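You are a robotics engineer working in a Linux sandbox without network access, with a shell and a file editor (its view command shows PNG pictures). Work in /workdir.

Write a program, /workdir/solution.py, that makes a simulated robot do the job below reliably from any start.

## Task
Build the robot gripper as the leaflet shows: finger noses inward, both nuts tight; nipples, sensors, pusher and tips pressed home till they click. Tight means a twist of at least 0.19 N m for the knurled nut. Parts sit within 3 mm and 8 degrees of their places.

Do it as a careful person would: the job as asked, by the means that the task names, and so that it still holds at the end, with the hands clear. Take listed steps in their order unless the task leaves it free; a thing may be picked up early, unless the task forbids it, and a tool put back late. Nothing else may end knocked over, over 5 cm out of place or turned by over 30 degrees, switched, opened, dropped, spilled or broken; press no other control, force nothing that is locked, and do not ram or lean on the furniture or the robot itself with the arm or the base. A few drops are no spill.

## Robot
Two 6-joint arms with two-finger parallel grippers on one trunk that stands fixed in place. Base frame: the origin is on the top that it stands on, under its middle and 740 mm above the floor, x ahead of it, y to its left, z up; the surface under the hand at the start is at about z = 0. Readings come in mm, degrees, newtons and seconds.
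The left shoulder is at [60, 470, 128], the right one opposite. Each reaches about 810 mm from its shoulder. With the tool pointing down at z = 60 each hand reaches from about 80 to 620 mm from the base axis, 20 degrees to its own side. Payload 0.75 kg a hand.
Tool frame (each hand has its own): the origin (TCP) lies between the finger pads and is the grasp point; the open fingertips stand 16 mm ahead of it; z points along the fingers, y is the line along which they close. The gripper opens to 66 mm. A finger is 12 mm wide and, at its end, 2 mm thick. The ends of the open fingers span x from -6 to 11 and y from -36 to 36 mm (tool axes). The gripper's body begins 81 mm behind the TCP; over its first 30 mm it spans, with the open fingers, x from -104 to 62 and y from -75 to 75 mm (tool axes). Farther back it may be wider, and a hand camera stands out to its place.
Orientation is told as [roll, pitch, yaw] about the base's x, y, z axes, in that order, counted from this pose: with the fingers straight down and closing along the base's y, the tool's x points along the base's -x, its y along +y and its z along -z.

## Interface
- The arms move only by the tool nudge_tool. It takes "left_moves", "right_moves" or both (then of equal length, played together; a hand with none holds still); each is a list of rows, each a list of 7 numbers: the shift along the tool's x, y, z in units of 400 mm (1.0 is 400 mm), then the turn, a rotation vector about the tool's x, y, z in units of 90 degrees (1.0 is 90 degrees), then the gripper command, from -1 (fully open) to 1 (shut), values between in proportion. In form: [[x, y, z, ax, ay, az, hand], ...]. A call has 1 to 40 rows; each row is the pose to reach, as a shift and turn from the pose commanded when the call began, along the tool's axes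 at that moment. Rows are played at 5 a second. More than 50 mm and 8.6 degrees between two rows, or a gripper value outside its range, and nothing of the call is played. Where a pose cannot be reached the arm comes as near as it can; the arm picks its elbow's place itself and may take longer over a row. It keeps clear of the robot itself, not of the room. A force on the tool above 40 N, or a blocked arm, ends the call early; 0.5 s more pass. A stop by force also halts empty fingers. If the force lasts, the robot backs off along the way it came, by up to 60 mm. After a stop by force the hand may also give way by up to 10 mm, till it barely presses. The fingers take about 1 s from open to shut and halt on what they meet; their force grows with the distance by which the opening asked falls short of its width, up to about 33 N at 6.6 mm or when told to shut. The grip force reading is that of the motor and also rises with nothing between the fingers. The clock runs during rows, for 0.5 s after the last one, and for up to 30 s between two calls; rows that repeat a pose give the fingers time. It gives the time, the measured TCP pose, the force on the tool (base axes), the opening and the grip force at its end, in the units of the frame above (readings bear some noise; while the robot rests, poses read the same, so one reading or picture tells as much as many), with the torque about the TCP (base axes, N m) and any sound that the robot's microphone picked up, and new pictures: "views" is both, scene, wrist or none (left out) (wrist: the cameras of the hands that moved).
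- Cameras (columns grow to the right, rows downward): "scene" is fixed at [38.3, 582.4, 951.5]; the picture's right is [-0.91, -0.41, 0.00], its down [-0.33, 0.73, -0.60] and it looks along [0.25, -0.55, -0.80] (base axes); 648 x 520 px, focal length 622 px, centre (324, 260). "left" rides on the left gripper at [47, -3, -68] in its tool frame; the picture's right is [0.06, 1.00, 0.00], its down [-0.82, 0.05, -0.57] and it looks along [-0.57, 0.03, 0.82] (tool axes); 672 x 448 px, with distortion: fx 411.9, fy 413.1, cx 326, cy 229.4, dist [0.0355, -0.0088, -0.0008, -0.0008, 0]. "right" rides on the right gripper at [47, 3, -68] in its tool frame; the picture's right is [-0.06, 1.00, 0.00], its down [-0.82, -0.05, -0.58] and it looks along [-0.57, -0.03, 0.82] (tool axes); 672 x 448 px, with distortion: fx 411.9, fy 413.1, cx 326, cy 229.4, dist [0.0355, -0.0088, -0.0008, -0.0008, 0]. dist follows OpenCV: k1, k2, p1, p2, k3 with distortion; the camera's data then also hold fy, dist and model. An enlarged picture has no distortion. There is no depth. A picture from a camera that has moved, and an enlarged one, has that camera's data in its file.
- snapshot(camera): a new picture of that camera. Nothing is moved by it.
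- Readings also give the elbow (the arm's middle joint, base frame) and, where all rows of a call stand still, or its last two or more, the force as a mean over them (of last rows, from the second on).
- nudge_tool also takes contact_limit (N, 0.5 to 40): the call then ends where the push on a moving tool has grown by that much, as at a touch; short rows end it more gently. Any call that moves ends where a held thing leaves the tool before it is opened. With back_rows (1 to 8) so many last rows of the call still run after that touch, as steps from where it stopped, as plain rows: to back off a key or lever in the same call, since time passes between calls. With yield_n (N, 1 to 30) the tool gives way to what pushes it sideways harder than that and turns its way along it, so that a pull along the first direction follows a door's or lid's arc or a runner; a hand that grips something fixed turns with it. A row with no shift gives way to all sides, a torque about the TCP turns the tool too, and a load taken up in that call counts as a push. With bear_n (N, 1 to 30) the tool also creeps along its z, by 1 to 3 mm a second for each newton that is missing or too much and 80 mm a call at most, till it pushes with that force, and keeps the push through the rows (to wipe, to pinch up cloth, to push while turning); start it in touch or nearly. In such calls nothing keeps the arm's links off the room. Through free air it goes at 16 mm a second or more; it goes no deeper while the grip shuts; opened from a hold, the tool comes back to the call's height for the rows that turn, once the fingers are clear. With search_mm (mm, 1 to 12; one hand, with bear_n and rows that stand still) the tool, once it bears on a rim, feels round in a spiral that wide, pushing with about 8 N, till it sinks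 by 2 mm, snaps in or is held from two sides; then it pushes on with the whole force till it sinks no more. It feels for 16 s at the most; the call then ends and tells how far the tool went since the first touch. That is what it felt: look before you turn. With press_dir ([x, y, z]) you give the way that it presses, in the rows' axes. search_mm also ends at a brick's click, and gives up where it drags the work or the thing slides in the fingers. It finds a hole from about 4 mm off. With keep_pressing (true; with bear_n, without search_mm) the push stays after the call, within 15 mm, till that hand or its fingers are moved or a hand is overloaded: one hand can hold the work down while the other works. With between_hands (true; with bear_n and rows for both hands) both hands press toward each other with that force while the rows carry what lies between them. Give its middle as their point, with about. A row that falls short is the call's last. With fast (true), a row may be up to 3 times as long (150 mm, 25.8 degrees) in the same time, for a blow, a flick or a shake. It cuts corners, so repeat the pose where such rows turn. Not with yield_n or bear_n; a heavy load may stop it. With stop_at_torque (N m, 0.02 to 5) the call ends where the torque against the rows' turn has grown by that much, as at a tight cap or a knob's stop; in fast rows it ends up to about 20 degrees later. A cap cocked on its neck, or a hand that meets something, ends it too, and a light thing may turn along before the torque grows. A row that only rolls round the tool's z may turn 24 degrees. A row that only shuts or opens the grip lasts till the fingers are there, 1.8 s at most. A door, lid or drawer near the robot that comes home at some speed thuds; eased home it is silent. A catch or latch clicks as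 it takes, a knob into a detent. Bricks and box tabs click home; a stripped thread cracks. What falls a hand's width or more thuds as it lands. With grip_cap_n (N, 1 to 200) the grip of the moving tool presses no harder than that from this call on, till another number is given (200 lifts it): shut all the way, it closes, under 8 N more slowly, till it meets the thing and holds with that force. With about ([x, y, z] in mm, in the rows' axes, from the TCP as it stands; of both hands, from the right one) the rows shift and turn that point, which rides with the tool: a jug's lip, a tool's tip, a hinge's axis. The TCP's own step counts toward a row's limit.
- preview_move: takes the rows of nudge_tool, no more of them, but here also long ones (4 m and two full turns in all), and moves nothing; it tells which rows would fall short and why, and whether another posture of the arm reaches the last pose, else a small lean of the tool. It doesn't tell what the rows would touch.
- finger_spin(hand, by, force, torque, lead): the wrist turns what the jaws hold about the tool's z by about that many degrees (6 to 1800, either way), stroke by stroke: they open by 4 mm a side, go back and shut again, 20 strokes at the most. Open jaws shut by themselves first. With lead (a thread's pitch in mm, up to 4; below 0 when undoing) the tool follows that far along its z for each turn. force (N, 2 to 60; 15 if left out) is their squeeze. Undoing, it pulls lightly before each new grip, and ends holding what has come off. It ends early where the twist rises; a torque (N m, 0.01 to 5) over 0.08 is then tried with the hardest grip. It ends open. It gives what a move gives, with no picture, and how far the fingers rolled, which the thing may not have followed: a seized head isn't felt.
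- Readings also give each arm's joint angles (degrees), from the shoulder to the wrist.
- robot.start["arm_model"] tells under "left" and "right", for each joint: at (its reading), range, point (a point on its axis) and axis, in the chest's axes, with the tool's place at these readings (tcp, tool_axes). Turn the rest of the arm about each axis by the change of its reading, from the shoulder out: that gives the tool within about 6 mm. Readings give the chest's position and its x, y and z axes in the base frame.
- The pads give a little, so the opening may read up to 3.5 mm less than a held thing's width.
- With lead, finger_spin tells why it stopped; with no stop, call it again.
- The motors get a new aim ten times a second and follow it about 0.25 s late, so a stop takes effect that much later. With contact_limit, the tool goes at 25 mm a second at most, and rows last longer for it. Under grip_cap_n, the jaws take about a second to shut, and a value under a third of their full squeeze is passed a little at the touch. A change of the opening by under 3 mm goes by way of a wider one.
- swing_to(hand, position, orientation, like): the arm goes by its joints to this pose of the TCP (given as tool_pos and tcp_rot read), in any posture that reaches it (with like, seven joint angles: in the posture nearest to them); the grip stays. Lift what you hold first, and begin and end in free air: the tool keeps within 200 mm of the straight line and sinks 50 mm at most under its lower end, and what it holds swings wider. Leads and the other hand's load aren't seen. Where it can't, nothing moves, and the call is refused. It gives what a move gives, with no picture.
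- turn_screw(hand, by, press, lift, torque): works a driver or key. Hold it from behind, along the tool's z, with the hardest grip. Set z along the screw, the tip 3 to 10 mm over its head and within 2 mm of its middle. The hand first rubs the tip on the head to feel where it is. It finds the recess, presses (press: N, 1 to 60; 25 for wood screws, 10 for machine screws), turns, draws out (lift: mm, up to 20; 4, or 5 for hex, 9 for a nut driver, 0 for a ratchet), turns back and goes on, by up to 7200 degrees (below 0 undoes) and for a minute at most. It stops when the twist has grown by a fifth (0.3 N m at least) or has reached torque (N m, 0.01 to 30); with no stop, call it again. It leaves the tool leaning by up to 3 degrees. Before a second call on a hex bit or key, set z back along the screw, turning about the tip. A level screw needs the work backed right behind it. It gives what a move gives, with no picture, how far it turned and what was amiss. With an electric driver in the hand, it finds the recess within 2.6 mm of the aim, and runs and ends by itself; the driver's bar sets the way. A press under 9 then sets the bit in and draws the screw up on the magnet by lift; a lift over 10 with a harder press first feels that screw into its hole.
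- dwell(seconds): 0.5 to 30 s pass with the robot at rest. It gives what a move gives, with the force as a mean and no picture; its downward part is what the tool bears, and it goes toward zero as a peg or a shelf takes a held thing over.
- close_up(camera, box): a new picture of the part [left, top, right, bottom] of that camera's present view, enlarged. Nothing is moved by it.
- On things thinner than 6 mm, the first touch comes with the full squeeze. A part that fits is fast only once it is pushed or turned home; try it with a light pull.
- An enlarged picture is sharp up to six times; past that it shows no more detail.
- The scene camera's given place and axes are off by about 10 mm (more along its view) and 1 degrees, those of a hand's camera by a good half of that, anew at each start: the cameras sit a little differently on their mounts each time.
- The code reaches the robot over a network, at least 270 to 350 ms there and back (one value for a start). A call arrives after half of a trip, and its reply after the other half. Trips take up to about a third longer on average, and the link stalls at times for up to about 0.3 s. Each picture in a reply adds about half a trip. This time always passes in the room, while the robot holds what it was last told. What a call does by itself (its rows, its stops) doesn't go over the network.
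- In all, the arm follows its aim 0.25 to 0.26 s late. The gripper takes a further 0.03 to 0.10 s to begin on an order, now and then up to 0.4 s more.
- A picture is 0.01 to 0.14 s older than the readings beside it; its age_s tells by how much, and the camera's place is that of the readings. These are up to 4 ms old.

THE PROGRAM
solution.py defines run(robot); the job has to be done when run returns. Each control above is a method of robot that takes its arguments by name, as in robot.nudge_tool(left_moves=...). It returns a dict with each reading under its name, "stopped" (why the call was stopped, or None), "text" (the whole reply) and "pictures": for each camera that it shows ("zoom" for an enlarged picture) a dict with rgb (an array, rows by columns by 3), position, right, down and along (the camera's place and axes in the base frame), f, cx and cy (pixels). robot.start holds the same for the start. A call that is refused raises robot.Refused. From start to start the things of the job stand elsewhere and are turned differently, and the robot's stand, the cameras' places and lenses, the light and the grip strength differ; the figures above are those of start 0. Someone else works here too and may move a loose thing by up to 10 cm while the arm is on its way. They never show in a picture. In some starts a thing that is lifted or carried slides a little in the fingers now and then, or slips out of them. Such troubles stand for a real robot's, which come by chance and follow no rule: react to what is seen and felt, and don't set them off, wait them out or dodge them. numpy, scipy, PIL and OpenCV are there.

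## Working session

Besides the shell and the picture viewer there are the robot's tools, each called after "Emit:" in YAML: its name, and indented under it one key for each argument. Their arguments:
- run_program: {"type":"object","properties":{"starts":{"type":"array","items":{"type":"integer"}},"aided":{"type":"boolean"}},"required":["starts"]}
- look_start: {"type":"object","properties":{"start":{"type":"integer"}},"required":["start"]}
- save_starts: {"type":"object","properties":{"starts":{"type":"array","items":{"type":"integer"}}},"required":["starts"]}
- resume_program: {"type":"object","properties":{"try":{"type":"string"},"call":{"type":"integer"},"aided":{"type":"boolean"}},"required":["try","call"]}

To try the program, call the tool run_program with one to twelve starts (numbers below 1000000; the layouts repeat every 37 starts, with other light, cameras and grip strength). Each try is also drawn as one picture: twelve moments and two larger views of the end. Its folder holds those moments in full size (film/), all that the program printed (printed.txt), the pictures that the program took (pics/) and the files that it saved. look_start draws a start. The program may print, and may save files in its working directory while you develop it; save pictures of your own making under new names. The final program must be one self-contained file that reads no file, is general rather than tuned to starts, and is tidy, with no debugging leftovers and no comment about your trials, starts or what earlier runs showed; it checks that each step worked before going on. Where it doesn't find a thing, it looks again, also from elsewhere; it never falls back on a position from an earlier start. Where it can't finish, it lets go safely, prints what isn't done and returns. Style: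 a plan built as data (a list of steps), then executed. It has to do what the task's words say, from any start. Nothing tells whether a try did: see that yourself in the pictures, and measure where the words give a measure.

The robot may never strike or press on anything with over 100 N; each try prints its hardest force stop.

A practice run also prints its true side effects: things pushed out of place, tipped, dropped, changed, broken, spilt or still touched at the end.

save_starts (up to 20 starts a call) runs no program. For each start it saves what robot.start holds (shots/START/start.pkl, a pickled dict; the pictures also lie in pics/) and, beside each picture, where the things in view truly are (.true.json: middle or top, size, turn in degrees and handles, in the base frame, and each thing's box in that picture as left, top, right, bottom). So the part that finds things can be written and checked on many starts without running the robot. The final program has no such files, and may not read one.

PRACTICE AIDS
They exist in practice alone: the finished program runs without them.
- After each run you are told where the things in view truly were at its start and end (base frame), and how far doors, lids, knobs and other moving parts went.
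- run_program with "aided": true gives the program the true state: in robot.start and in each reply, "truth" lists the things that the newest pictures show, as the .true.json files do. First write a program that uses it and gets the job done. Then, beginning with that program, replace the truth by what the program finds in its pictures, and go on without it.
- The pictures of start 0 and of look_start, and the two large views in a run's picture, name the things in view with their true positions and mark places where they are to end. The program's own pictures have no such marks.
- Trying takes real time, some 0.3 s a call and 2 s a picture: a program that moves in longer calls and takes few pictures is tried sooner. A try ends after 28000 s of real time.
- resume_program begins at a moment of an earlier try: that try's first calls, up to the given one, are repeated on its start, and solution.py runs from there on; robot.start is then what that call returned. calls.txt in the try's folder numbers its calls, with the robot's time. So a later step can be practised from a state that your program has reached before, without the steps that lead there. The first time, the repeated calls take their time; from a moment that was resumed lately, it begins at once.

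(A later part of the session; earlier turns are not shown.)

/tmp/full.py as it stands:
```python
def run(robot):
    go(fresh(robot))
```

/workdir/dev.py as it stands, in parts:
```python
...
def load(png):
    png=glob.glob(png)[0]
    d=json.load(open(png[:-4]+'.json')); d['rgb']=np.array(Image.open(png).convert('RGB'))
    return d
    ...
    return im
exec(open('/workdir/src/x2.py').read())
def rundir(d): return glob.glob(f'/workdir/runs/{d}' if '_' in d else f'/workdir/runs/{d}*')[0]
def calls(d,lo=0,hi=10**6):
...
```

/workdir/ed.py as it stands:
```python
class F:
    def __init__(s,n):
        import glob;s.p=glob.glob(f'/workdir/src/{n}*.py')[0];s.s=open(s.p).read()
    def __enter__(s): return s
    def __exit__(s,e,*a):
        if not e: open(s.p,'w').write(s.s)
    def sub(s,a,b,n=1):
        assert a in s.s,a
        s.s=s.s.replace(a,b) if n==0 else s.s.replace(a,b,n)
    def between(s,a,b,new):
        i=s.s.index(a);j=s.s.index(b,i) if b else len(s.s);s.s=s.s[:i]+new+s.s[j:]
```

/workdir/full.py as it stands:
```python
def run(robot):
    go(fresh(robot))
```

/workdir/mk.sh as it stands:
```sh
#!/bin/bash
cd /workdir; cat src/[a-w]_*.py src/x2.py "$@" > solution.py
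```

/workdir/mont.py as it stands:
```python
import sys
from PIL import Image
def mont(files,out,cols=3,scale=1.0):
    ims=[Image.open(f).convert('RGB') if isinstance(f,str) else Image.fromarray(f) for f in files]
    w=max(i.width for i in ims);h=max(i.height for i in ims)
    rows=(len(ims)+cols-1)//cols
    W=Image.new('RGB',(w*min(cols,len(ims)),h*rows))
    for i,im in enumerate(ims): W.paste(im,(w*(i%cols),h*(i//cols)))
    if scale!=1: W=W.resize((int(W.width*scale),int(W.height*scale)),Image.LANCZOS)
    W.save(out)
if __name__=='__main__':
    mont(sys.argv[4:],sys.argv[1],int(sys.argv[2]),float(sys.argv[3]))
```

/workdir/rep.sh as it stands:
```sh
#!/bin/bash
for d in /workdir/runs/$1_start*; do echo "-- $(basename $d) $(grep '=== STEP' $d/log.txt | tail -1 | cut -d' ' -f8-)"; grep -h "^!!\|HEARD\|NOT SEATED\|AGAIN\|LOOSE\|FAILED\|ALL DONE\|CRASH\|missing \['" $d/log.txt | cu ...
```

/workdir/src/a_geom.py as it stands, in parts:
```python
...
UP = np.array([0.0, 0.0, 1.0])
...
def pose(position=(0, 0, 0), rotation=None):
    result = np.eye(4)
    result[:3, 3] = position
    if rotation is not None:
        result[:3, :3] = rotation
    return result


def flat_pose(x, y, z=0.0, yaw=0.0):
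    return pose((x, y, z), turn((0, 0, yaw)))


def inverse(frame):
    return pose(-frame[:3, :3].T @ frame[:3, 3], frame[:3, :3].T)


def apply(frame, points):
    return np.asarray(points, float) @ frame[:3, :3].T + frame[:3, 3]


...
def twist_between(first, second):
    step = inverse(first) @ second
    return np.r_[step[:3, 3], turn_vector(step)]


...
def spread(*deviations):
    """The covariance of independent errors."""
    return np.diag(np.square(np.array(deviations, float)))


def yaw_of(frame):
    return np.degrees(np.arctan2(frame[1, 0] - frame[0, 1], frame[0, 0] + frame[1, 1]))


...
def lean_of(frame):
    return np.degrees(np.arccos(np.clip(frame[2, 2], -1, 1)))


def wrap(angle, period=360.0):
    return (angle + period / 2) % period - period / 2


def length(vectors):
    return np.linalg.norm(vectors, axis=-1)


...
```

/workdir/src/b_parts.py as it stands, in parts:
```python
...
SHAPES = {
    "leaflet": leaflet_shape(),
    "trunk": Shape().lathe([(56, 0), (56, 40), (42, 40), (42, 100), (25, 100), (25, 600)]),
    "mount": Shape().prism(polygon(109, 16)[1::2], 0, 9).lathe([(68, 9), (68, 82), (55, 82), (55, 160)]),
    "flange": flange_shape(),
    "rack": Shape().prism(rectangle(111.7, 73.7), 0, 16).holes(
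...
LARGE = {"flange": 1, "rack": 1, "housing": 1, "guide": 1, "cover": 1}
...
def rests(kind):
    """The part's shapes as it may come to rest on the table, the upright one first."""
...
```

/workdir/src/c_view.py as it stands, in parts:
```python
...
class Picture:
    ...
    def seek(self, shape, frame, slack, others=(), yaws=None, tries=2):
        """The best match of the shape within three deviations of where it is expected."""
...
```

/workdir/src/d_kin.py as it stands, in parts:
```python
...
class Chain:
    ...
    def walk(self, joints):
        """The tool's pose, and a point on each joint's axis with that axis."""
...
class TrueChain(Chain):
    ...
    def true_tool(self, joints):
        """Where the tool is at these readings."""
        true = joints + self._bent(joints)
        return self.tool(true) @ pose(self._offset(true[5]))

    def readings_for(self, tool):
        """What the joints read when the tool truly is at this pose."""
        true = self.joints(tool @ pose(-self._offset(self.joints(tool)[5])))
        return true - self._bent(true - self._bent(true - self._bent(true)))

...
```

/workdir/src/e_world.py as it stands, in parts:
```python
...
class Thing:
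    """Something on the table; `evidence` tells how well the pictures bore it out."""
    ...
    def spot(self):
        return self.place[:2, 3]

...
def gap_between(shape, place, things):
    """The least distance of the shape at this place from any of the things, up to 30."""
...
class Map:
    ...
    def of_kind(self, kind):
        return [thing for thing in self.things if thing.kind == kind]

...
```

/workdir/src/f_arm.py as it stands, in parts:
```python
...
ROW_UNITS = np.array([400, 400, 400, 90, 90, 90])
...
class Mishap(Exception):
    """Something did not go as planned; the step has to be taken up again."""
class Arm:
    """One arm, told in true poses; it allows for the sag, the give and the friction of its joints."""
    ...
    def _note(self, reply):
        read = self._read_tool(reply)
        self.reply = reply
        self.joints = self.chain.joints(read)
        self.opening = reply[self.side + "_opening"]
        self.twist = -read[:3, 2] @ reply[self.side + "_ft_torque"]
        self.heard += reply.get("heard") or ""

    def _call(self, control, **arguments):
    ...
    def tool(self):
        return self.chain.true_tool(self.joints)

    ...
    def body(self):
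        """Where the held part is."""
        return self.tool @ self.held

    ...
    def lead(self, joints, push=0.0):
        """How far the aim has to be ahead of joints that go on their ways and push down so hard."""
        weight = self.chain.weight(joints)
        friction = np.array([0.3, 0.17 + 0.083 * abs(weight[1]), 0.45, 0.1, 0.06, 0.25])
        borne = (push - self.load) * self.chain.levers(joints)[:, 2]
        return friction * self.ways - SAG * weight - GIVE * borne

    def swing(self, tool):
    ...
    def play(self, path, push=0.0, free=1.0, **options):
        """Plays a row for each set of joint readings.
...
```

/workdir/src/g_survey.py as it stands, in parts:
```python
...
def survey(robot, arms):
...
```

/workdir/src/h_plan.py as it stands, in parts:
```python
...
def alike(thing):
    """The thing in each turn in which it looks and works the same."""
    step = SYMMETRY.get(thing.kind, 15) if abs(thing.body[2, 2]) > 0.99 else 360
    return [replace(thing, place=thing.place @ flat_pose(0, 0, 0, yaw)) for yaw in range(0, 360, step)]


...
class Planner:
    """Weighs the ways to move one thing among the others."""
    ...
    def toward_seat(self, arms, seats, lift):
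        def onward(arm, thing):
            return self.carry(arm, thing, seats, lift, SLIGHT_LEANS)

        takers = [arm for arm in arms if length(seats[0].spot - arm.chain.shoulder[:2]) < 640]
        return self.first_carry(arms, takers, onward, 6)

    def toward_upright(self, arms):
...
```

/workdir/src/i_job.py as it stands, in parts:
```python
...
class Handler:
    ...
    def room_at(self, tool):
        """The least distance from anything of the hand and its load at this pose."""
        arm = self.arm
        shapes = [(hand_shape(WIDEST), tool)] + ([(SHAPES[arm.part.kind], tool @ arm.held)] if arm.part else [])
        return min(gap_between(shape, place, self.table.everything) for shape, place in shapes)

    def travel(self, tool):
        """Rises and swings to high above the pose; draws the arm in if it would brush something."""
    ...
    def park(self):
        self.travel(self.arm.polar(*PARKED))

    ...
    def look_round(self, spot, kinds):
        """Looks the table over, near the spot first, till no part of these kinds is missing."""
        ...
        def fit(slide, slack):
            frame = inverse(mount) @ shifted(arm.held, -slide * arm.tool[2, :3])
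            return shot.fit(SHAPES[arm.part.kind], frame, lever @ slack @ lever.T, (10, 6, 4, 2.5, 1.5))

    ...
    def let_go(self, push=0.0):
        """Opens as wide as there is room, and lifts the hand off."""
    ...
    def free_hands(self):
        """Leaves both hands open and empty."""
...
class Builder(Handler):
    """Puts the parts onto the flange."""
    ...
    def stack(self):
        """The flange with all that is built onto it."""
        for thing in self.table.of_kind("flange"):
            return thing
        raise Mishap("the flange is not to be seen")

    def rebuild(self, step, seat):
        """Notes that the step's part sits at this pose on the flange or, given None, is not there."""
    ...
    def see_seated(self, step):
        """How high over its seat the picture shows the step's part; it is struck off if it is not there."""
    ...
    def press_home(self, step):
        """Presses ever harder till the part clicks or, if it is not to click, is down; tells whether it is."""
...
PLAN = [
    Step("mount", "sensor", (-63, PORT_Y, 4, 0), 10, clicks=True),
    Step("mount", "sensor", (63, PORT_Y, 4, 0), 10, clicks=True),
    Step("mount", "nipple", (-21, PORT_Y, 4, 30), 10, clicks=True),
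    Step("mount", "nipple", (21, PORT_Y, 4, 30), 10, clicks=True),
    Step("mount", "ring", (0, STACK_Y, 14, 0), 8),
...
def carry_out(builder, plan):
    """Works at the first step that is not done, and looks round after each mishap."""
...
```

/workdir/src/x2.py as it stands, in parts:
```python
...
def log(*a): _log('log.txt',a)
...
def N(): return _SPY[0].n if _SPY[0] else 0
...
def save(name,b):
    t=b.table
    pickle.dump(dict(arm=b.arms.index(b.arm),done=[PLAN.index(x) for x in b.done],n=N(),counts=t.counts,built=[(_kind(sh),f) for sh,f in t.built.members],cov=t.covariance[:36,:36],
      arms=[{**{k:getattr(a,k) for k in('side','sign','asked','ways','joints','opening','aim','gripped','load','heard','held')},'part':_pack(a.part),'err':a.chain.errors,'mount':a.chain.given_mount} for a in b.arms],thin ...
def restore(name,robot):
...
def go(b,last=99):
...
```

```bash
cd /workdir && python3 - <<'E'
from dev import *
b=restore('/workdir/runs/046_start17/s139.pkl',None)
Arm.is_held_off=lambda s,t:False
step=PLAN[4];th=b.table.of_kind('ring')[0]
seats = alike(Thing(step.kind, b.stack.place @ flat_pose(*step.seat)))
c=Planner(b.table,th).toward_seat(b.arms,seats,20)
print(c.arm.side,c.goal.spot,c.cost,b.table.fixtures[-1].place)
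b=restore('/workdir/runs/046_start17/e156.pkl',None);a=b.arm
print(a.joints,a.aim)
def sw(s,tool):
    j=s.chain.readings_for(tool);s.ways=np.sign(j-s.joints);print('swing',j,j+s.lead(j),[round(s.chain.tool(x)[2,3]) for x in np.linspace(s.joints,j,8)])
Arm.swing=sw
b.travel(c.goal.body@inverse(a.held))
E
grep -o '"range": \[[^]]*\]' -r shots/0/start.pkl 2>/dev/null | head; python3 -c "
import pickle;d=pickle.load(open('/workdir/shots/0/start.pkl','rb'));print([j['range'] for j in d['arm_model']['left']['joints']])"
```

```text
left [398. 204.] 10.085864488996677 [[  1.    -0.06   0.   541.89]
 [  0.06   1.     0.    -1.16]
 [  0.     0.     1.     0.  ]
 [  0.     0.     0.     1.  ]]
[ -44.69   42.25   33.86   -8.05   81.67 -148.61] [ -44.99   41.84   32.85   -8.06   81.43 -148.86]
swing [-40.16  32.85  49.88   4.91 118.06  11.22] [-39.86  30.92  49.84   5.07 118.4   11.47] [199, 192, 188, 185, 185, 188, 193, 200]Traceback (most recent call last):
  File "<string>", line 2, in <module>
    import pickle;d=pickle.load(open('/workdir/shots/0/start.pkl','rb'));print([j['range'] for j in d['arm_model']['left']['joints']])
                                                                                                    ~~~~~~~~~~~~~~~~~~~~~~^^^^^^^^^^
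KeyError: 'joints'
```

```bash
cd /workdir && cat > t.py <<'E'
def run(robot):
    b=restore('/workdir/runs/046_start17/e156.pkl',robot);a=b.arm;r=a.robot
    def pv(j):
        twist = twist_between(a.chain.tool(a.aim), a.chain.tool(np.array(j,float)))
        return r.preview_move(left_moves=[(twist / ROW_UNITS).tolist() + [1.0]])['text'][:150]
    log([round(b.room_at(a.chain.true_tool(j))) for j in np.linspace(a.joints,[-40,33,50,5,118,11],12)])
    for j5 in (108,112,115,118,122):
        log(j5,[ 'ok' if 'every' in pv([-40,31,50,5,j5,j6]) else 'X' for j6 in (-160,-120,-90,-60,-30,0,11)])
    log(pv([-40,31,50,5,118.4,11]))
    for j in ([-40,33,50,5,110,11],[-40,33,50,5,115,11],[-40,33,50,5,118,11]):
        try: a.swing(a.chain.true_tool(np.array(j,float)));log('ok',j,a.joints)
        except Mishap as m: log(j,m)
E
./mk.sh t.py
```

```text
(no output)
```

Emit:
resume_program:
  try: "046_start17"
  call: 156

```text
start 17: the program ran to its end; ended at 322 s after 39 calls; force stops 0; side effects: gripper ring is still touched; picture: runs/047_start17/film.png
truly, at the start (base frame, mm): gripper flange middle [277.0, 15.0, 37.0], turned 50.0 degrees; dowel pin middle [421.0, 5.0, 15.0], turned 68.0 degrees; dowel pin middle [469.0, -183.0, 15.0], turned 26.0 degrees; orange cushion ring middle [481.0, 17.0, 5.0], turned -5.0 degrees; yellow housing middle [134.0, 213.0, 12.0], turned -145.0 degrees; piston middle [296.0, -348.0, 24.0], turned 166.0 degrees; blue guide plate middle [331.0, 288.0, 7.0], turned -112.0 degrees; jaw slide middle [419.0, 86.0, 18.0], turned -80.0 degrees; jaw slide middle [168.0, -189.0, 18.0], turned -146.0 degrees; black cover plate middle [519.0, 301.0, 5.0], turned -155.0 degrees; gripper finger middle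 [523.0, -326.0, 24.0], turned -175.0 degrees; gripper finger middle [396.0, -232.0, 24.0], turned 87.0 degrees; brass hose nipple middle [357.0, -179.0, 17.0], turned -51.0 degrees; brass hose nipple middle [225.0, -311.0, 17.0], turned -41.0 degrees; green sensor middle [213.0, -236.0, 18.0], turned 162.0 degrees; green sensor middle [408.0, -82.0, 18.0], turned -123.0 degrees
truly, at the end (base frame, mm): gripper flange middle [276.0, 14.0, 37.0], turned 50.0 degrees; dowel pin middle [421.0, 5.0, 15.0], turned 68.0 degrees; orange cushion ring middle [480.0, 17.0, 189.0], turned -4.0 degrees; yellow housing middle [134.0, 213.0, 12.0], turned -145.0 degrees; piston middle [296.0, -348.0, 24.0], turned 166.0 degrees; blue guide plate middle [331.0, 288.0, 7.0], turned -112.0 degrees; jaw slide middle [419.0, 86.0, 18.0], turned -80.0 degrees; jaw slide middle [168.0, -189.0, 18.0], turned -146.0 degrees; black cover plate middle [519.0, 301.0, 5.0], turned -155.0 degrees; gripper finger middle [523.0, -326.0, 24.0], turned -175.0 degrees; gripper finger middle [396.0, -232.0, 24.0], turned 87.0 degrees; brass hose nipple middle [287.0, -23.0, 21.0], turned 49.0 degrees; brass hose nipple middle [314.0, 9.0, 21.0], turned 169.0 degrees; green sensor middle [341.0, 41.0, 22.0], turned -84.0 degrees; green sensor middle [260.0, -55.0, 22.0], turned -152.0 degrees; knurled nut middle [586.0, -355.0, 9.0], turned 27.0 degrees
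```

```bash
cd /workdir && cat runs/047*/log.txt
```

```text
[30, 30, 30, 30, 30, 30, 30, 30, 30, 30, 30, 30]
108 ['ok', 'ok', 'ok', 'ok', 'ok', 'ok', 'ok']
112 ['ok', 'ok', 'ok', 'ok', 'ok', 'ok', 'ok']
115 ['ok', 'ok', 'ok', 'ok', 'ok', 'ok', 'ok']
118 ['ok', 'ok', 'ok', 'ok', 'ok', 'ok', 'ok']
122 ['ok', 'ok', 'ok', 'ok', 'ok', 'X', 'X']
every row is in reach
[-40, 33, 50, 5, 110, 11] a move was refused (it found no way there; nothing moved)
[-40, 33, 50, 5, 115, 11] a move was refused (it found no way there; nothing moved)
[-40, 33, 50, 5, 118, 11] a move was refused (it found no way there; nothing moved)
```

```bash
cd /workdir && grep -n "leaflet" -B1 -A4 src/b_parts.py | head -30; ls runs/047_start17/film; python3 -c "
from PIL import Image
im=Image.open('runs/047_start17/film.png');print(im.size);im.crop((0,600,1280,1000)).save('/tmp/a.png')"
```

```text
37-
38:def leaflet_shape():
39-    shape = Shape()
40-    face = np.array([(0, -210, 0), (0, 210, 0), (130, 210, 282), (130, -210, 282)], float)
41-    shape.lines += zip(face, np.roll(face, 1, 0))
42-    return shape.solid(np.r_[face, face[:2] + (195, 0, 0)])
--
45-SHAPES = {
46:    "leaflet": leaflet_shape(),
47-    "trunk": Shape().lathe([(56, 0), (56, 40), (42, 40), (42, 100), (25, 100), (25, 600)]),
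48-    "mount": Shape().prism(polygon(109, 16)[1::2], 0, 9).lathe([(68, 9), (68, 82), (55, 82), (55, 160)]),
49-    "flange": flange_shape(),
50-    "rack": Shape().prism(rectangle(111.7, 73.7), 0, 16).holes(
--
70-
71:SYMMETRY = {"flange": 360, "leaflet": 360, "finger": 360, "rack": 180, "housing": 180, "guide": 180,
72-            "cover": 180, "slide": 180, "nipple": 60}
73-LARGE = {"flange": 1, "rack": 1, "housing": 1, "guide": 1, "cover": 1}
74-SMALL = {"sensor": 2, "nipple": 2, "ring": 1, "pin": 2, "piston": 1, "slide": 2, "pusher": 1,
75-         "nut": 2, "finger": 2, "tip": 2}
00_0s.png
01_17s.png
02_35s.png
03_53s.png
04_70s.png
05_87s.png
06_143s.png
07_169s.png
08_201s.png
09_241s.png
10_285s.png
11_322s.png
(1280, 1000)
```

View /tmp/a.png

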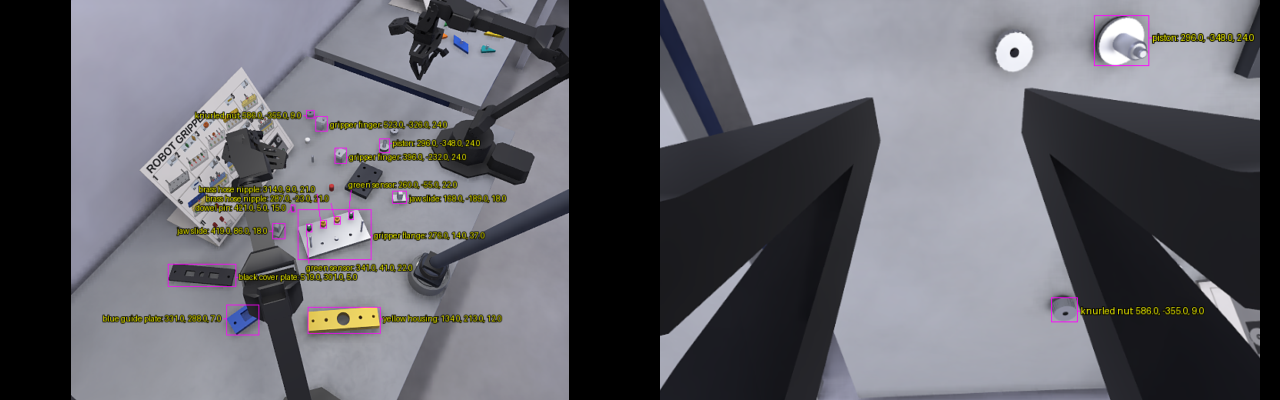

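```bash
cd /workdir && python3 - <<'E'
from ed import F
with F('f_') as f:
    f.sub('''    def _call(self, control, **arguments):
        try:
            self._note(getattr(self.robot, control)(**arguments))
        except self.robot.Refused as refusal:
            raise Mishap(f"a move was refused ({refusal})") from None
''','''    def _check(self, reply):
        self._note(reply)
''')
    f.sub('''        self._call("nudge_tool", **{self.side + "_moves": rows}, **options)
''','''        try:
            self._check(self.robot.nudge_tool(**{self.side + "_moves": rows}, **options))
        except self.robot.Refused as refusal:
            raise Mishap(f"a move was refused ({refusal})") from None
''')
    f.sub('''    def swing(self, tool):
''','''    def swing(self, tool):
        """Goes to the pose by the joints; row by row, if the robot finds no way itself."""
''')
    f.sub('''        self._call("swing_to", hand=self.side, position=goal[:3, 3].tolist(),
                   orientation=angles.tolist(), like=like.tolist())
        self.aim = aim + self.joints - joints
''','''        try:
            self._check(self.robot.swing_to(hand=self.side, position=goal[:3, 3].tolist(),
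                                            orientation=angles.tolist(), like=like.tolist()))
            self.aim = aim + self.joints - joints
        except self.robot.Refused:
            log(N(), 'SWING REFUSED', self.joints, joints)
            way = np.linspace(self.joints, joints, int(abs(joints - self.joints).sum() / 4) + 2)
            for first in range(1, len(way), 25):
                self.play(way[first:first + 25])
''')
E
sed -i 's/\\|LOOSE/\\|LOOSE\\|REFUSED/' rep.sh
cat > t.py <<'E'
def run(robot):
    b=restore('/workdir/runs/046_start17/e156.pkl',robot);a=b.arm
    a.swing(a.chain.true_tool(np.array([-40,33,50,5,118,11.])));log(a.joints)
    b.free_hands();go(b,5)
E
./mk.sh t.py; python3 - <<'E'
import glob,re
for d,key in (('046_start16','LOOSE'),('046_start1','slipped'),('046_start15','NOT SEATED'),('046_start18','NOT SEATED')):
    L=open('runs/'+d+'/log.txt').read().split('\n');hd=''
    for i,l in enumerate(L):
        if l.startswith('##'): hd=l
        if key in l:
            print('---',d,hd[:140])
            for k in range(i-11,i+(16 if key=='LOOSE' else 1)):
                if 'TRUTH' in L[k]: continue
                print('  ',re.sub(r' open 1.*| \[[^\]]*\] F',' ',L[k])[:104])
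E
```

```text
--- 046_start16 ## 403 slide 0 [304. 14.] left direct cost 2.9 lean 0 joints [-62. 39. 69. 0. 72. 28.] [-62. 14. 103. 0. 64. 7.]
   416 l level 7 miss [-0.1 2.3 -1.8]  [-2.4, 3.3, 0.0] 
   417 l level 3 miss [-0.3 1.2 -0.7]  [-1.0, 0.4, 0.5] 
   418 l level -4 miss [ 1. -0.9 4.5]  [-0.9, 1.7, 6.4] 
   419 l rubbed miss [ 0.1 1.4 -2.9]  [-1.0, 2.1, 0.5] 
   420 l down miss [ 0.4 -0.2 1.1]  [-0.4, 0.4, 2.3] 
   421 l pressed 3 miss [ 0.5 -0.2 0.8]  [0.1, -0.1, 6.8] 
   421 held 0.69 251 [-0.14 -0.1 -0.6 -0.18 1.04 0.14]
   SEATED 0 [ 0.4 -0.14 0.17]
   423 l open pos  [-0.8, 2.8, -1.7] open 22.2
   424 stack 0.68 0.54 671 [-0.18 -0.51 -0.89 0.08 0.08 -0.36]
   424 seated slide 0.65 298 [-0.44 0.47 6.5 0.61 0.07 0.65]
   LOOSE 6.502572136826032
   === STEP 10 mount slide try 3 call 424 t 777.6
   ## 424 slide 0 [247. 122.] left direct cost 2.9 lean 0 joints [-62. 13. 102. 0. 65. 7.] [-62. 14. 103. 0
   427 seen slide 0.6 0.53 303 [-0.62 0.33 0.26 0.19 -0.07 0.23]
   429 l at part miss [-1.4 0.2 0.1]  [-0.1, -1.4, 4.3] open 28.2
   430 l shut miss [-1.1 0.9 -1.3]  [0.5, 0.9, 5.4] 
   431 held 0.46 252 [ 0.25 0.53 -0.2 0.61 -0.26 0.12] SLID 0.82 182 [ 1.83 0.1 -5.9 0.2 -1.02 0.26]
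   434 held 0.86 184 [ 0.06 -0.14 -0.4 -0.23 0.44 -0.11]
   434 stack 0.84 0.76 370 [0.08 0.6 0.26 0.12 0.02 0.28]
   434 base 0.89 115 [ 0.07 0.21 0.1 -0.11 -0.29 -0.25]
   435 held 0.81 185 [ 0.05 0.22 -0.26 0.36 0.01 0.13]
   435 stack 0.83 0.82 475 [ 0. -0.43 -0.86 -0.05 -0.07 -0.01]
   435 base 0.94 156 [ 0.08 0.05 0.01 -0.05 0.19 0.16]
   436 l level 7 miss [-0.8 -0.9 0.9]  [0.8, -0.4, 1.5] 
   437 l level 3 miss [ 0. -1.8 1.3]  [1.3, -0.9, 2.1] 
--- 046_start1 ## 601 nut 0 [ 384. -270.] right [170. 12.] cost 4.2 lean 0 joints [ 32. 16. 110. 0. 54. -59.] [77. 35. 78. 0. 67. 2.]
   600 l open pos  [0.4, -1.2, 1.0] open 41.3
   601 stack 0.79 0.68 416 [-0.87 0.39 0.17 0.03 0.04 0.18]
   601 seated nut 0.85 115 [ 0.04 0.07 0.59 0.01 0.03 -0. ]
   === STEP 16 mount nut try 1 call 601 t 1205.7
   ## 601 nut 0 [ 384. -270.] right [170. 12.] cost 4.2 lean 0 joints [ 32. 16. 110. 0. 54. -59.] [77. 35. 
   605 seen nut 0.85 0.8 116 [-0.69 -0.45 0.07 0.01 -0. 0.05]
   607 r at part miss [-0.3 0.3 0.3]  [0.9, 0.4, 2.5] open 39.7
   608 r shut miss [-1. -0.2 -0.2]  [1.4, 0.6, 5.4] open 24.4
   !! 609 the part slipped out of the fingers [ 382.41 -268.75 64.4 ] 1223.6
--- 046_start15 ## 652 finger 0 [ 467. -312.] right direct cost 4.3 lean 20 joints [ 28. 16. 108. -21. 44. 61.] [ 66. 34. 64. 11. 64. -32.]
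   660 held 0.82 321 [ 0.03 -0.82 0.11 0.05 -0.46 0.51]
   663 held 0.86 313 [ 0.19 0.56 0.17 0.11 -0.25 0.04]
   663 stack 0.95 0.86 16 [-0.42 -0.65 -0.02 0.01 -0.01 -0.43]
   664 held 0.89 312 [ 0.02 0.05 -0. 0.05 -0.01 0.01]
   664 stack 0.71 0.61 320 [-0.32 -0.3 -0.15 0.19 -0.05 -0.39]
   664 base 0.0 0 [0. 0. 0. 0. 0. 0.]
   665 r level 7 miss [-1.7 0.2 1. ]  [0.2, 1.9, 2.5] open 32.1
   666 r level 3 miss [ 1.7 0.3 -1.2]  [1.8, 3.8, 2.7] open 32.1
   667 r level -4 miss [1.8 1.7 3.2]  [5.0, 7.3, 7.8] open 32.1
   668 r recentred miss [ 2.2 -0.6 0.6]  [-6.3, -10.8, -2.8] open 32.1
   669 r rubbed miss [ 4.6 -0.9 -0.7]  [-0.5, -0.2, 3.2] open 32.1
   NOT SEATED [ 4.58 -0.86 15.3 ]
--- 046_start18 ## 178 pin 0 [ 618. -377.] right direct cost 3.7 lean 10 joints [ 9. 42. 64. 1. 64. -7.] [ 56. 30. 85. 6. 57. -35.]
   191 stack 0.9 0.86 427 [ 0.04 -0.42 0.01 0.18 0.22 0.03]
   192 held 0.93 46 [ 0.09 0.02 -0.11 -0.01 0.01 -0. ]
   192 stack 0.82 0.76 607 [-0.12 -0.5 0.45 -0.19 0.36 0.13]
   193 r level 7 miss [ 0.1 -1.4 -1.5]  [0.9, 1.3, 2.7] open 6.6
   194 r level 3 miss [ 0.2 -1.4 1. ]  [-0.4, -0.7, 1.1] open 6.6
   195 r level -4 miss [-0.4 -0.7 0.2]  [-2.7, -3.1, 2.1] open 6.6
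   196 r down miss [-0.2 -0.5 1.5]  [0.4, 1.0, 2.3] open 6.6
   197 r pressed 3 miss [-0.5 -0.7 1. ]  [1.7, 1.5, 4.5] open 6.6
   197 held 0.45 44 [-0.26 -0.33 0.06 -0.4 0.77 -0.02] SLID 0.54 67 [-0.74 -0.51 2.66 -1.06 3.25 -0.04]
   198 r pressed 7 miss [-0.2 -1.4 3.6]  [1.7, 3.1, 11.5] open 6.6
   198 held 0.52 67 [ 0.04 0.13 -0.04 -0.28 0.52 0.02]
   NOT SEATED [-0.33 -1.32 3.55]
```

Emit:
resume_program:
  try: "046_start17"
  call: 156

```text
start 17: the program ran to its end; ended at 385 s after 34 calls; force stops 0; side effects: none; picture: runs/048_start17/film.png
truly, at the start (base frame, mm): gripper flange middle [277.0, 15.0, 37.0], turned 50.0 degrees; dowel pin middle [421.0, 5.0, 15.0], turned 68.0 degrees; dowel pin middle [469.0, -183.0, 15.0], turned 26.0 degrees; orange cushion ring middle [481.0, 17.0, 5.0], turned -5.0 degrees; yellow housing middle [134.0, 213.0, 12.0], turned -145.0 degrees; piston middle [296.0, -348.0, 24.0], turned 166.0 degrees; blue guide plate middle [331.0, 288.0, 7.0], turned -112.0 degrees; jaw slide middle [419.0, 86.0, 18.0], turned -80.0 degrees; jaw slide middle [168.0, -189.0, 18.0], turned -146.0 degrees; black cover plate middle [519.0, 301.0, 5.0], turned -155.0 degrees; gripper finger middle [523.0, -326.0, 24.0], turned -175.0 degrees; gripper finger middle [396.0, -232.0, 24.0], turned 87.0 degrees; brass hose nipple middle [357.0, -179.0, 17.0], turned -51.0 degrees; brass hose nipple middle [225.0, -311.0, 17.0], turned -41.0 degrees; green sensor middle [213.0, -236.0, 18.0], turned 162.0 degrees; green sensor middle [408.0, -82.0, 18.0], turned -123.0 degrees
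truly, at the end (base frame, mm): gripper flange middle [276.0, 14.0, 37.0], turned 50.0 degrees; dowel pin middle [421.0, 5.0, 15.0], turned 68.0 degrees; dowel pin middle [469.0, -183.0, 15.0], turned 26.0 degrees; orange cushion ring middle [260.0, 29.0, 19.0], turned -175.0 degrees; yellow housing middle [134.0, 213.0, 12.0], turned -145.0 degrees; piston middle [296.0, -348.0, 24.0], turned 166.0 degrees; blue guide plate middle [331.0, 288.0, 7.0], turned -112.0 degrees; jaw slide middle [419.0, 86.0, 18.0], turned -80.0 degrees; jaw slide middle [168.0, -189.0, 18.0], turned -146.0 degrees; black cover plate middle [519.0, 301.0, 5.0], turned -155.0 degrees; gripper finger middle [523.0, -326.0, 24.0], turned -175.0 degrees; gripper finger middle [396.0, -232.0, 24.0], turned 87.0 degrees; brass hose nipple middle [287.0, -23.0, 21.0], turned 49.0 degrees; brass hose nipple middle [314.0, 9.0, 21.0], turned 169.0 degrees; green sensor middle [341.0, 41.0, 22.0], turned -84.0 degrees; green sensor middle [260.0, -55.0, 22.0], turned -152.0 degrees
```

```bash
cd /workdir && cut -c1-130 runs/048*/log.txt | grep -v "held\|stack\| miss "
```

```text
156 SWING REFUSED [ -44.69 42.25 33.86 -8.05 81.67 -148.61] [-40. 33. 50. 5. 118. 11.]
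[-39.98 33.03 49.84 4.93 118.23 11.11]
165 l open pos [401.4 201.5 15.9] F [-2.3, 1.4, 0.3] open 42.3
166 seen ring 0.95 0.94 102 [-0.43 -1.39 0.23 -0.03 -0.01 -0.04]
=== STEP 4 mount ring try 1 call 166 t 336.1
## 166 ring 0 [398. 205.] left direct cost 4.6 lean 0 joints [-38. 24. 98. 0. 58. 7.] [-66. 33. 81. 0. 67. 4.]
169 seen ring 0.95 0.91 125 [ 0.48 -0.3 0.1 0.01 0. -0.03]
SEATED 0 [-0.61 0.23 -0.4 ]
184 l open pos [256.8 25.8 30.8] F [3.0, -7.3, -0.6] open 33.9
185 seated ring 0.97 125 [-0.12 -0.02 -0.18 -0.04 -0.01 0. ]
ALL DONE []
FINAL
```

```bash
cd /workdir
cat > mc.py <<'E'
from dev import *
import random,time
log=lambda *a:0
seed=int(sys.argv[1]);random.seed(seed);rng=np.random.default_rng(seed)
def held_off(s,t):
    hand=apply(t,(0,0,-50))[:2]
    return length(hand)<100 or length(hand-s.chain.shoulder[:2])<148
Arm.is_held_off=held_off
files=[f for r in ('037','045','046') for f in glob.glob(f'runs/{r}_*/s*.pkl')]
res=[]
for it in range(int(sys.argv[2])):
    f=random.choice(files);b=restore(f,None)
    step=next((s for s in PLAN if s not in b.done),None)
    if not step or step.action!='mount' or not b.table.of_kind(step.kind) or not b.table.of_kind('flange'): continue
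    th=random.choice(b.table.of_kind(step.kind));b.table.things.remove(th)
    for _ in range(50):
        sh=SHAPES[th.kind] if th.kind in LARGE or rng.random()<0.35 else random.choice(rests(th.kind))
        a=rng.random()*6.28;p=th.spot+rng.uniform(10,90)*np.array([np.cos(a),np.sin(a)])
        new=Thing(th.kind,flat_pose(*p,0,rng.uniform(-180,180) if th.kind not in LARGE else yaw_of(th.place)+rng.uniform(-20,20)),sh)
        if gap_between(sh,new.place,b.table.everything)>1: break
    else: continue
    b.table.things.append(new);seats=alike(Thing(step.kind,b.stack.place@flat_pose(*step.seat)));t=time.time();trail=[];ok=False
    g0=gap_between(sh,new.place,[x for x in b.table.everything if x is not new]);first=new
    for n in range(8):
        pl=Planner(b.table,new)
        c=pl.toward_seat(b.arms,seats,step.depth+12) if new.shape is SHAPES[new.kind] else pl.toward_upright(b.arms)
        trail.append((round(lean_of(new.body)),*new.spot.round()))
        if not c: break
        if c.goal in seats: ok=True;break
        b.table.things.remove(new);new=c.goal
        if lean_of(new.body)<35: new=Thing(new.kind,flat_pose(*new.spot,0,yaw_of(new.body)))
        b.table.things.append(new)
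    near=min((x for x in b.table.everything if x is not new),key=lambda x:gap_between(sh,first.place,[x])).kind
    print('OK ' if ok else 'BAD',th.kind,len(trail),trail[:3],'gap',round(g0),near,round(time.time()-t),f,flush=True)
E
(timeout 500 python3 mc.py 1 400 > /tmp/mc1.txt 2>&1 &); timeout 500 python3 mc.py 2 400 > /tmp/mc2.txt 2>&1; cat /tmp/mc[12].txt | awk '{up=($4=="[(0,")?"up":"lying"; c[$1" "up]++} END{for(k in c) print k,c[k]}'; grep -h BAD /tmp/mc[12].txt | cut -c5-110 | sed 's/runs.*//' | sort | head -60
```

```text
BAD up 1
OK up 212
OK lying 100
BAD lying 13
cover 1 [(0, 479.0, 317.0)] gap 9 leaflet 1 
finger 1 [(162, 113.0, 23.0)] gap 25 trunk 14 
finger 1 [(162, 212.0, 48.0)] gap 30 flange 15 
finger 1 [(162, 358.0, -218.0)] gap 30 flange 8 
finger 1 [(162, 476.0, -226.0)] gap 30 flange 7 
finger 1 [(162, 91.0, 181.0)] gap 30 flange 14 
nipple 1 [(90, 551.0, -301.0)] gap 9 leaflet 16 
pin 1 [(90, 142.0, -343.0)] gap 6 tip 20 
pin 1 [(90, 75.0, -351.0)] gap 6 mount 20 
pin 1 [(90, 78.0, -352.0)] gap 5 mount 21 
ring 1 [(90, 146.0, -250.0)] gap 6 finger 42 
ring 1 [(90, 213.0, 80.0)] gap 4 flange 43 
sensor 1 [(90, 164.0, -38.0)] gap 12 finger 35 
slide 1 [(101, 168.0, 132.0)] gap 15 flange 29 
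```

```bash
cd /workdir && python3 - <<'E'
from ed import F
with F('i_') as f:
    f.sub('''        match = max((shot.fit(shape, frame @ pose(UP * height), spread(0.3, 0.3, 1.5, 0.3, 0.3, 2), others=others)
                     for height in (0, 3, 6)), key=lambda option: option.quality)
        if match.quality < 0.5:
            match = shot.seek(shape, frame, spread(1.5, 1.5, 0.7, 1, 1, 3), others)
''','''        match = max((shot.fit(shape, frame @ pose(UP * height), spread(0.3, 0.3, 1.5, 0.3, 0.3, 2), others=others)
                     for height in (0, 3, 6)), key=lambda option: option.quality)
        if step.kind != "nut":
            in_play = shot.seek(shape, frame, spread(1.2, 1.2, 0.7, 1, 1, 3), others)
            log(N(), '    play', round(match.quality, 2), round(twist_between(frame, match.frame)[2], 1), round(in_play.quality, 2))
            match = in_play if in_play.quality > match.quality - 0.1 else match
''')
E
python3 - <<'E'
from dev import *
b=restore('/workdir/runs/046_start16/s424.pkl',None)
step=PLAN[10];b.table.things.pop();b.rebuild(step,flat_pose(*step.seat))
n,name,k,r=calls('046_start16',424,424)[0];b.arm._note(r)
print(b.see_seated(step),[(t['centre'],t['tilt']) for t in r['truth'] if 'slide' in t['name']])
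Image.fromarray(np.array(r['pictures']['left']['rgb'])).save('/tmp/a.png')
E
```

```text
0   stack 0.68 0.54 669 [-0.01  0.1  -0.71  0.16  0.07  0.05]
0     play 0.65 6.3 0.86
0   seated slide 0.86 118 [-1.81 -0.06 -0.09 -0.42 -0.06  0.42]
-0.08600487076492414 [([327.0, -196.0, 18.0], 0), ([247.0, 121.0, 60.0], 0)]
```

```bash
cd /workdir && python3 - <<'E'
from ed import F
with F('i_') as f:
    f.sub('''        if step.kind != "nut":
            in_play''','''        if step.base != "flange":
            in_play''')
E
grep "STEP \(9\|10\) " runs/046_start15/log.txt; n=$(grep "STEP 9 " runs/046_start15/log.txt | tail -1 | awk '{print $9}'); cat > t.py <<E
def run(robot):
    b=restore('/workdir/runs/046_start15/s$n.pkl',robot)
    b.stack.place=b.stack.place@flat_pose(30,-55,0,12)
    go(b,11)
E
./mk.sh t.py; echo $n
```

```text
=== STEP 9 mount guide try 1 call 244 t 473.7
=== STEP 10 mount slide try 1 call 268 t 520.3
244
```

Emit:
resume_program:
  try: "046_start15"
  call: 244

```text
start 15: the program ran to its end; ended at 666 s after 89 calls; force stops 0; side effects: none; picture: runs/049_start15/film.png
truly, at the start (base frame, mm): gripper flange middle [243.0, 39.0, 37.0], turned 6.0 degrees; dowel pin middle [398.0, -420.0, 15.0], turned 108.0 degrees; dowel pin middle [314.0, -54.0, 15.0], turned -37.0 degrees; orange cushion ring middle [455.0, -375.0, 5.0], turned 171.0 degrees; yellow housing middle [171.0, 306.0, 12.0], turned -152.0 degrees; piston middle [210.0, -295.0, 24.0], turned 129.0 degrees; blue guide plate middle [317.0, 286.0, 7.0], turned -99.0 degrees; jaw slide middle [433.0, -24.0, 18.0], turned -81.0 degrees; jaw slide middle [285.0, -260.0, 18.0], turned -105.0 degrees; black cover plate middle [424.0, 197.0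, 5.0], turned 68.0 degrees; gripper finger middle [473.0, -303.0, 24.0], turned 72.0 degrees; gripper finger middle [425.0, 72.0, 24.0], turned -79.0 degrees; brass hose nipple middle [361.0, -97.0, 17.0], turned -85.0 degrees; brass hose nipple middle [217.0, 129.0, 17.0], turned 40.0 degrees; green sensor middle [377.0, -273.0, 18.0], turned 115.0 degrees; green sensor middle [315.0, 136.0, 18.0], turned -118.0 degrees
truly, at the end (base frame, mm): gripper flange middle [243.0, 38.0, 37.0], turned 6.0 degrees; yellow housing middle [241.0, 61.0, 26.0], turned -174.0 degrees; piston middle [240.0, 61.0, 48.0], turned 152.0 degrees; blue guide plate middle [241.0, 61.0, 45.0], turned 6.0 degrees; jaw slide middle [208.0, 58.0, 60.0], turned 6.0 degrees; jaw slide middle [285.0, -260.0, 18.0], turned -105.0 degrees; black cover plate middle [424.0, 197.0, 5.0], turned 68.0 degrees; gripper finger middle [473.0, -303.0, 24.0], turned 72.0 degrees; gripper finger middle [425.0, 72.0, 24.0], turned -79.0 degrees; brass hose nipple middle [267.0, 8.0, 21.0], turned -54.0 degrees; brass hose nipple middle [225.0, 4.0, 21.0], turned 65.0 degrees; green sensor middle [308.0, 13.0, 22.0], turned 165.0 degrees; green sensor middle [183.0, 0.0, 22.0], turned -106.0 degrees; knurled nut middle [67.0, -46.0, 9.0], turned 159.0 degrees; white pusher middle [251.0, -368.0, 8.0], turned 157.0 degrees; red finger tip middle [406.0, -153.0, 10.0], turned 139.0 degrees
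mount guide: the flange is not where it was
```

```bash
cd /workdir; cut -c1-150 runs/049*/log.txt | grep -v "held\| miss \| open pos" | head -50
```

```text
=== STEP 9 mount guide try 1 call 244 t 0
## 244 guide 0 [318. 282.] left direct cost 3.5 lean 0 joints [-36. 7. 125. 0. 48. 63.] [-65. 35. 70. 0. 74. -83.]
248 seen guide 0.97 0.95 387 [-0.72 -0.22 0.51 -0.01 0.01 -0. ]
255 stack 0.17 0.16 311 [-2.63 -4.63 0.14 -0.01 0. 0.16]
!! 255 the flange is not where it was [192.82 53.41 199.05] 496.3
=== STEP 9 mount guide try 2 call 255 t 496.3
264 looked round ['guide'] [('flange', array([241., 36.]), 0)]
272 seen guide 0.92 0.86 393 [ 0.43 -0.13 0.16 -0.02 0.08 0.37]
282 looked round [] [('guide', array([318., 282.]), 0), ('flange', array([241., 36.]), 0)]
## 282 guide 0 [318. 282.] left direct cost 3.2 lean 0 joints [-36. 7. 124. 0. 48. -6.] [-66. 24. 90. 0. 66. -72.]
285 seen guide 0.94 0.88 384 [ 0.01 -0.02 0.38 -0.03 0.1 -0.08]
295 stack 0.75 0.73 325 [ 0.26 -0.47 0.48 -0.03 0.02 -0.05]
297 stack 0.83 0.72 59 [ 0.37 0.34 0.01 -0. -0. -0.03]
298 stack 0.88 0.85 234 [-0.38 -0.13 -0.08 0.12 0.02 -0.08]
SEATED 0 [0.99 0.23 0.14]
309 stack 0.71 0.69 856 [-0.08 0.11 0.7 -0.18 0.14 -0.11]
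309 seated guide 0.92 367 [-0.68 -0.16 -0.97 -0.04 0.23 0.21]
=== STEP 10 mount slide try 1 call 309 t 619.2
## 309 slide 0 [431. -28.] right direct cost 5.6 lean 20 joints [ 55. 41. 68. -17. 58. 54.] [ 71. 29. 81. 10. 52. -28.]
313 seen slide 0.93 0.92 230 [ 0.76 0.3 -0.2 0.02 0.12 0.12]
320 stack 0.81 0.62 243 [ 0.29 -0.7 -0.02 -0.09 -0.13 -0.05]
320 base 0.95 162 [-0.66 -0.06 -0.14 0.21 0.22 -0.13]
321 stack 0.71 0.58 342 [-0.17 -0.03 -0.29 -0.28 0.16 0.23]
321 base 0.93 197 [-0.86 -0.08 -0.11 0.28 0.29 -0.27]
SEATED 0 [-0.04 0.25 -0.08]
329 stack 0.68 0.61 458 [ 0.85 0.29 -0.67 -0.17 0.05 -0.14]
329 play 0.93 0.5 0.93
329 seated slide 0.93 173 [-0.16 0.69 0.12 0.11 0.3 0.41]
ALL DONE []
FINAL
```

```bash
cd /workdir && python3 - <<'E'
from ed import F
with F('i_') as f:
    f.sub('''        self.press_home(step)
        self.rebuild(step, seat)
        self.let_go(1.5)
''','''        self.press_home(step)
        self.leave_seated(step, seat)
''')
    f.sub('''    def press_again(self, step, seat):''','''    def leave_seated(self, step, seat):
        """Lets go of the part; the step counts as done until a check says otherwise."""
        self.rebuild(step, seat)
        self.done.add(step)
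        self.let_go(1.5 if step.clicks else 0.0)

    def press_again(self, step, seat):''')
    f.sub('''        self.rebuild(step, seat)
        self.let_go(1.5 * step.clicks)
''','''        self.leave_seated(step, seat)
''')
    f.sub('''        if self.arm.clicked if step.clicks else height < 2.5:
            self.done.add(step)
        else:
''','''        if not (self.arm.clicked if step.clicks else height < 2.5):
''')
    f.sub('''        self.free_hands()
        self.look_round(spot, [kind, "flange"])
''','''        self.free_hands()
        self.look_round(spot, [kind, "flange"])

    def withdraw(self):
        """Sets down what is still held, and takes the hands clear."""
        for _ in range(3):
            try:
                self.free_hands()
                return self.park()
            except Mishap as mishap:
                print(f"withdraw: {mishap}")
''')
E
cat > final_run.py <<'E'


def run(robot):
    arms = [Arm(robot, "left"), Arm(robot, "right")]
    try:
        builder = Builder(arms, survey(robot, arms))
    except Mishap as mishap:
        print(f"Nothing is done; the table could not be looked over: {mishap}")
        return
    carry_out(builder, PLAN)
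    builder.withdraw()
    undone = [f"{step.action} {step.kind}" for step in PLAN if step not in builder.done]
    print("Not done: " + ", ".join(undone) if undone else "The gripper is built.")
E
cat > fin.py <<'E'
import ast,glob,re
src=''.join(open(f).read() for f in sorted(glob.glob('/workdir/src/[a-w]_*.py')))+open('/workdir/final_run.py').read()
out=[l for l in src.split('\n') if not re.match(r'\s*(log|log2|st|save|begin|truth_of)\(',l)]
src='\n'.join(out);tree=ast.parse(src)
open('/workdir/final.py','w').write(src)
import builtins,collections
defs=[n.name for n in ast.walk(tree) if isinstance(n,(ast.FunctionDef,ast.ClassDef))]+[t.id for n in tree.body if isinstance(n,ast.Assign) for x in n.targets for t in ast.walk(x) if isinstance(t,ast.Name)]+[a.asname or a.name for n in tree.body if isinstance(n,(ast.Import,ast.ImportFrom)) for a in n.names]
words=collections.Counter(re.findall(r'\w+',src))
print('lines',len(out),'unused',[d for d in defs if words[d]<2 and d not in('run','__post_init__')])
stored={n.id for n in ast.walk(tree) if isinstance(n,ast.Name) and not isinstance(n.ctx,ast.Load)}|set(defs)|{n.arg for n in ast.walk(tree) if isinstance(n,ast.arg)}|{n.name for n in ast.walk(tree) if isinstance(n,ast.ExceptHandler)}
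print('undefined',{n.id for n in ast.walk(tree) if isinstance(n,ast.Name)}-stored-set(dir(builtins)))
for fn in ast.walk(tree):
    if isinstance(fn,ast.FunctionDef):
        s={n.id for n in ast.walk(fn) if isinstance(n,ast.Name) and isinstance(n.ctx,ast.Store)}|{a.arg for a in fn.args.args};l={n.id for n in ast.walk(fn) if isinstance(n,ast.Name) and isinstance(n.ctx,ast.Load)}
        if s-l-{'_','self'}: print('unused local',fn.name,s-l-{'_','self'})
print('long',[i+1 for i,l in enumerate(out) if len(l)>120])
E
python3 fin.py; ./mk.sh full.py; cat src/a_geom.py src/b_parts.py | head -140
```

```text
lines 2072 unused ['wrap', 'HOUSING_TOP', 'GUIDE_TOP', 'COVER_TOP']
undefined set()
long []
"""Builds the robot gripper of the leaflet with two soft arms and their hand cameras.

Lengths are in mm and angles in degrees; poses are 4 x 4 matrices.
"""
import itertools
from collections import Counter
from dataclasses import dataclass, replace
from functools import cache, cached_property

import cv2
import numpy as np
from scipy.linalg import block_diag
from scipy.optimize import lsq_linear
from scipy.spatial import ConvexHull
from scipy.spatial.transform import Rotation

# ---------------------------------------------------------------- geometry

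UP = np.array([0.0, 0.0, 1.0])
RAD = np.pi / 180


def turn(vector):
    """Rotation matrix of a rotation vector."""
    return cv2.Rodrigues(np.asarray(vector, float) * RAD)[0]


def turn_vector(matrix):
    return Rotation.from_matrix(matrix[:3, :3]).as_rotvec(degrees=True)


def pose(position=(0, 0, 0), rotation=None):
    result = np.eye(4)
    result[:3, 3] = position
    if rotation is not None:
        result[:3, :3] = rotation
    return result


def flat_pose(x, y, z=0.0, yaw=0.0):
    return pose((x, y, z), turn((0, 0, yaw)))


def inverse(frame):
    return pose(-frame[:3, :3].T @ frame[:3, 3], frame[:3, :3].T)


def apply(frame, points):
    return np.asarray(points, float) @ frame[:3, :3].T + frame[:3, 3]


def shifted(frame, shift):
    return pose(frame[:3, 3] + shift, frame[:3, :3])


def nudged(frame, twist):
    """The frame after a shift and a turn along its own axes."""
    return frame @ pose(twist[:3], turn(twist[3:]))


def twist_between(first, second):
    step = inverse(first) @ second
    return np.r_[step[:3, 3], turn_vector(step)]


def retell(frame):
    """The matrix that tells a twist of the outer axes along the axes of this frame."""
    result = np.zeros((6, 6))
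    result[:3, :3] = result[3:, 3:] = frame[:3, :3].T
    result[:3, 3:] = frame[:3, :3].T @ np.cross(frame[:3, 3], np.eye(3)) * RAD
    return result


def spread(*deviations):
    """The covariance of independent errors."""
    return np.diag(np.square(np.array(deviations, float)))


def yaw_of(frame):
    return np.degrees(np.arctan2(frame[1, 0] - frame[0, 1], frame[0, 0] + frame[1, 1]))


def levelled(frame, height=0.0):
    return flat_pose(frame[0, 3], frame[1, 3], height, yaw_of(frame))


def lean_of(frame):
    return np.degrees(np.arccos(np.clip(frame[2, 2], -1, 1)))


def wrap(angle, period=360.0):
    return (angle + period / 2) % period - period / 2


def length(vectors):
    return np.linalg.norm(vectors, axis=-1)


def unit(vectors):
    return vectors / np.maximum(length(vectors), 1e-9)[..., None]


def turn_onto(first, second):
    """The smallest rotation that takes one direction to another."""
    axis = np.cross(first, second)
    if length(axis) < 1e-9:
        axis = np.cross(first, (1.0, 0.0, 0.01))
    return turn(unit(axis) * np.degrees(np.arccos(np.clip(np.dot(first, second), -1, 1))))


# ---------------------------------------------------------------- shapes

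def polygon(radius, corners, x=0.0, y=0.0):
    angles = np.arange(corners) * 2 * np.pi / corners
    return np.c_[x + radius * np.cos(angles), y + radius * np.sin(angles)]


def rectangle(size_x, size_y, x=0.0, y=0.0):
    return np.array([(1, 1), (-1, 1), (-1, -1), (1, -1)]) * (size_x / 2, size_y / 2) + (x, y)


def at_height(outline, z):
    return np.c_[outline, np.full(len(outline), float(z))]


def moved_edges(frame, rows):
    """Rows of a point and a direction each, told in the outer axes."""
    return np.c_[apply(frame, rows[:, :3]), rows[:, 3:] @ frame[:3, :3].T]


class Shape:
    """Convex solids, and the edges of them that a camera can see."""

    FACES = 14

    def __init__(self):
        self.members = [(self, pose())]
        self.solids, self.lines, self.circles, self.cones = [], [], [], []
        self.planes = np.zeros((0, self.FACES, 4))
        self.corners = np.zeros((0, 3))
```

```bash
cd /workdir && grep -n "_TOP" src/*.py; python3 - <<'E'
from ed import F
import re
with F('a_') as f:
    f.sub('''def wrap(angle, period=360.0):
    return (angle + period / 2) % period - period / 2


''','')
s=open('src/b_parts.py').read()
print([l for l in s.split('\n') if 'HOUSING_TOP' in l])
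open('src/x2.py','a').write("def wrap(a,p=360.0): return (a+p/2)%p-p/2\n")
E
```

```text
src/b_parts.py:5:FLANGE_TOP, HOUSING_TOP, GUIDE_TOP, COVER_TOP, STUD_TOP = 14, 38, 52, 61, 74
src/b_parts.py:14:    shape = Shape().prism(rectangle(184, 100), 0.2, FLANGE_TOP - 0.2)
src/b_parts.py:15:    shape.holes(4.15, FLANGE_TOP - 0.2, pair(21, PORT_Y) + pair(63, PORT_Y) + pair(DOWEL_X, STACK_Y))
src/b_parts.py:17:        shape.lathe([(2.9, FLANGE_TOP), (2.9, STUD_TOP - 1.2), (1.8, STUD_TOP)], x, y)
src/b_parts.py:18:    return shape.lathe([(6, FLANGE_TOP), (6, 20.8), (4.9, 21.9)], 0, STACK_Y)
['FLANGE_TOP, HOUSING_TOP, GUIDE_TOP, COVER_TOP, STUD_TOP = 14, 38, 52, 61, 74']
```

```bash
cd /workdir && sed -i 's/^FLANGE_TOP, HOUSING_TOP.*/FLANGE_TOP, STUD_TOP = 14, 74/' src/b_parts.py && python3 fin.py && ./mk.sh full.py
```

```text
lines 2068 unused []
undefined set()
long []
```

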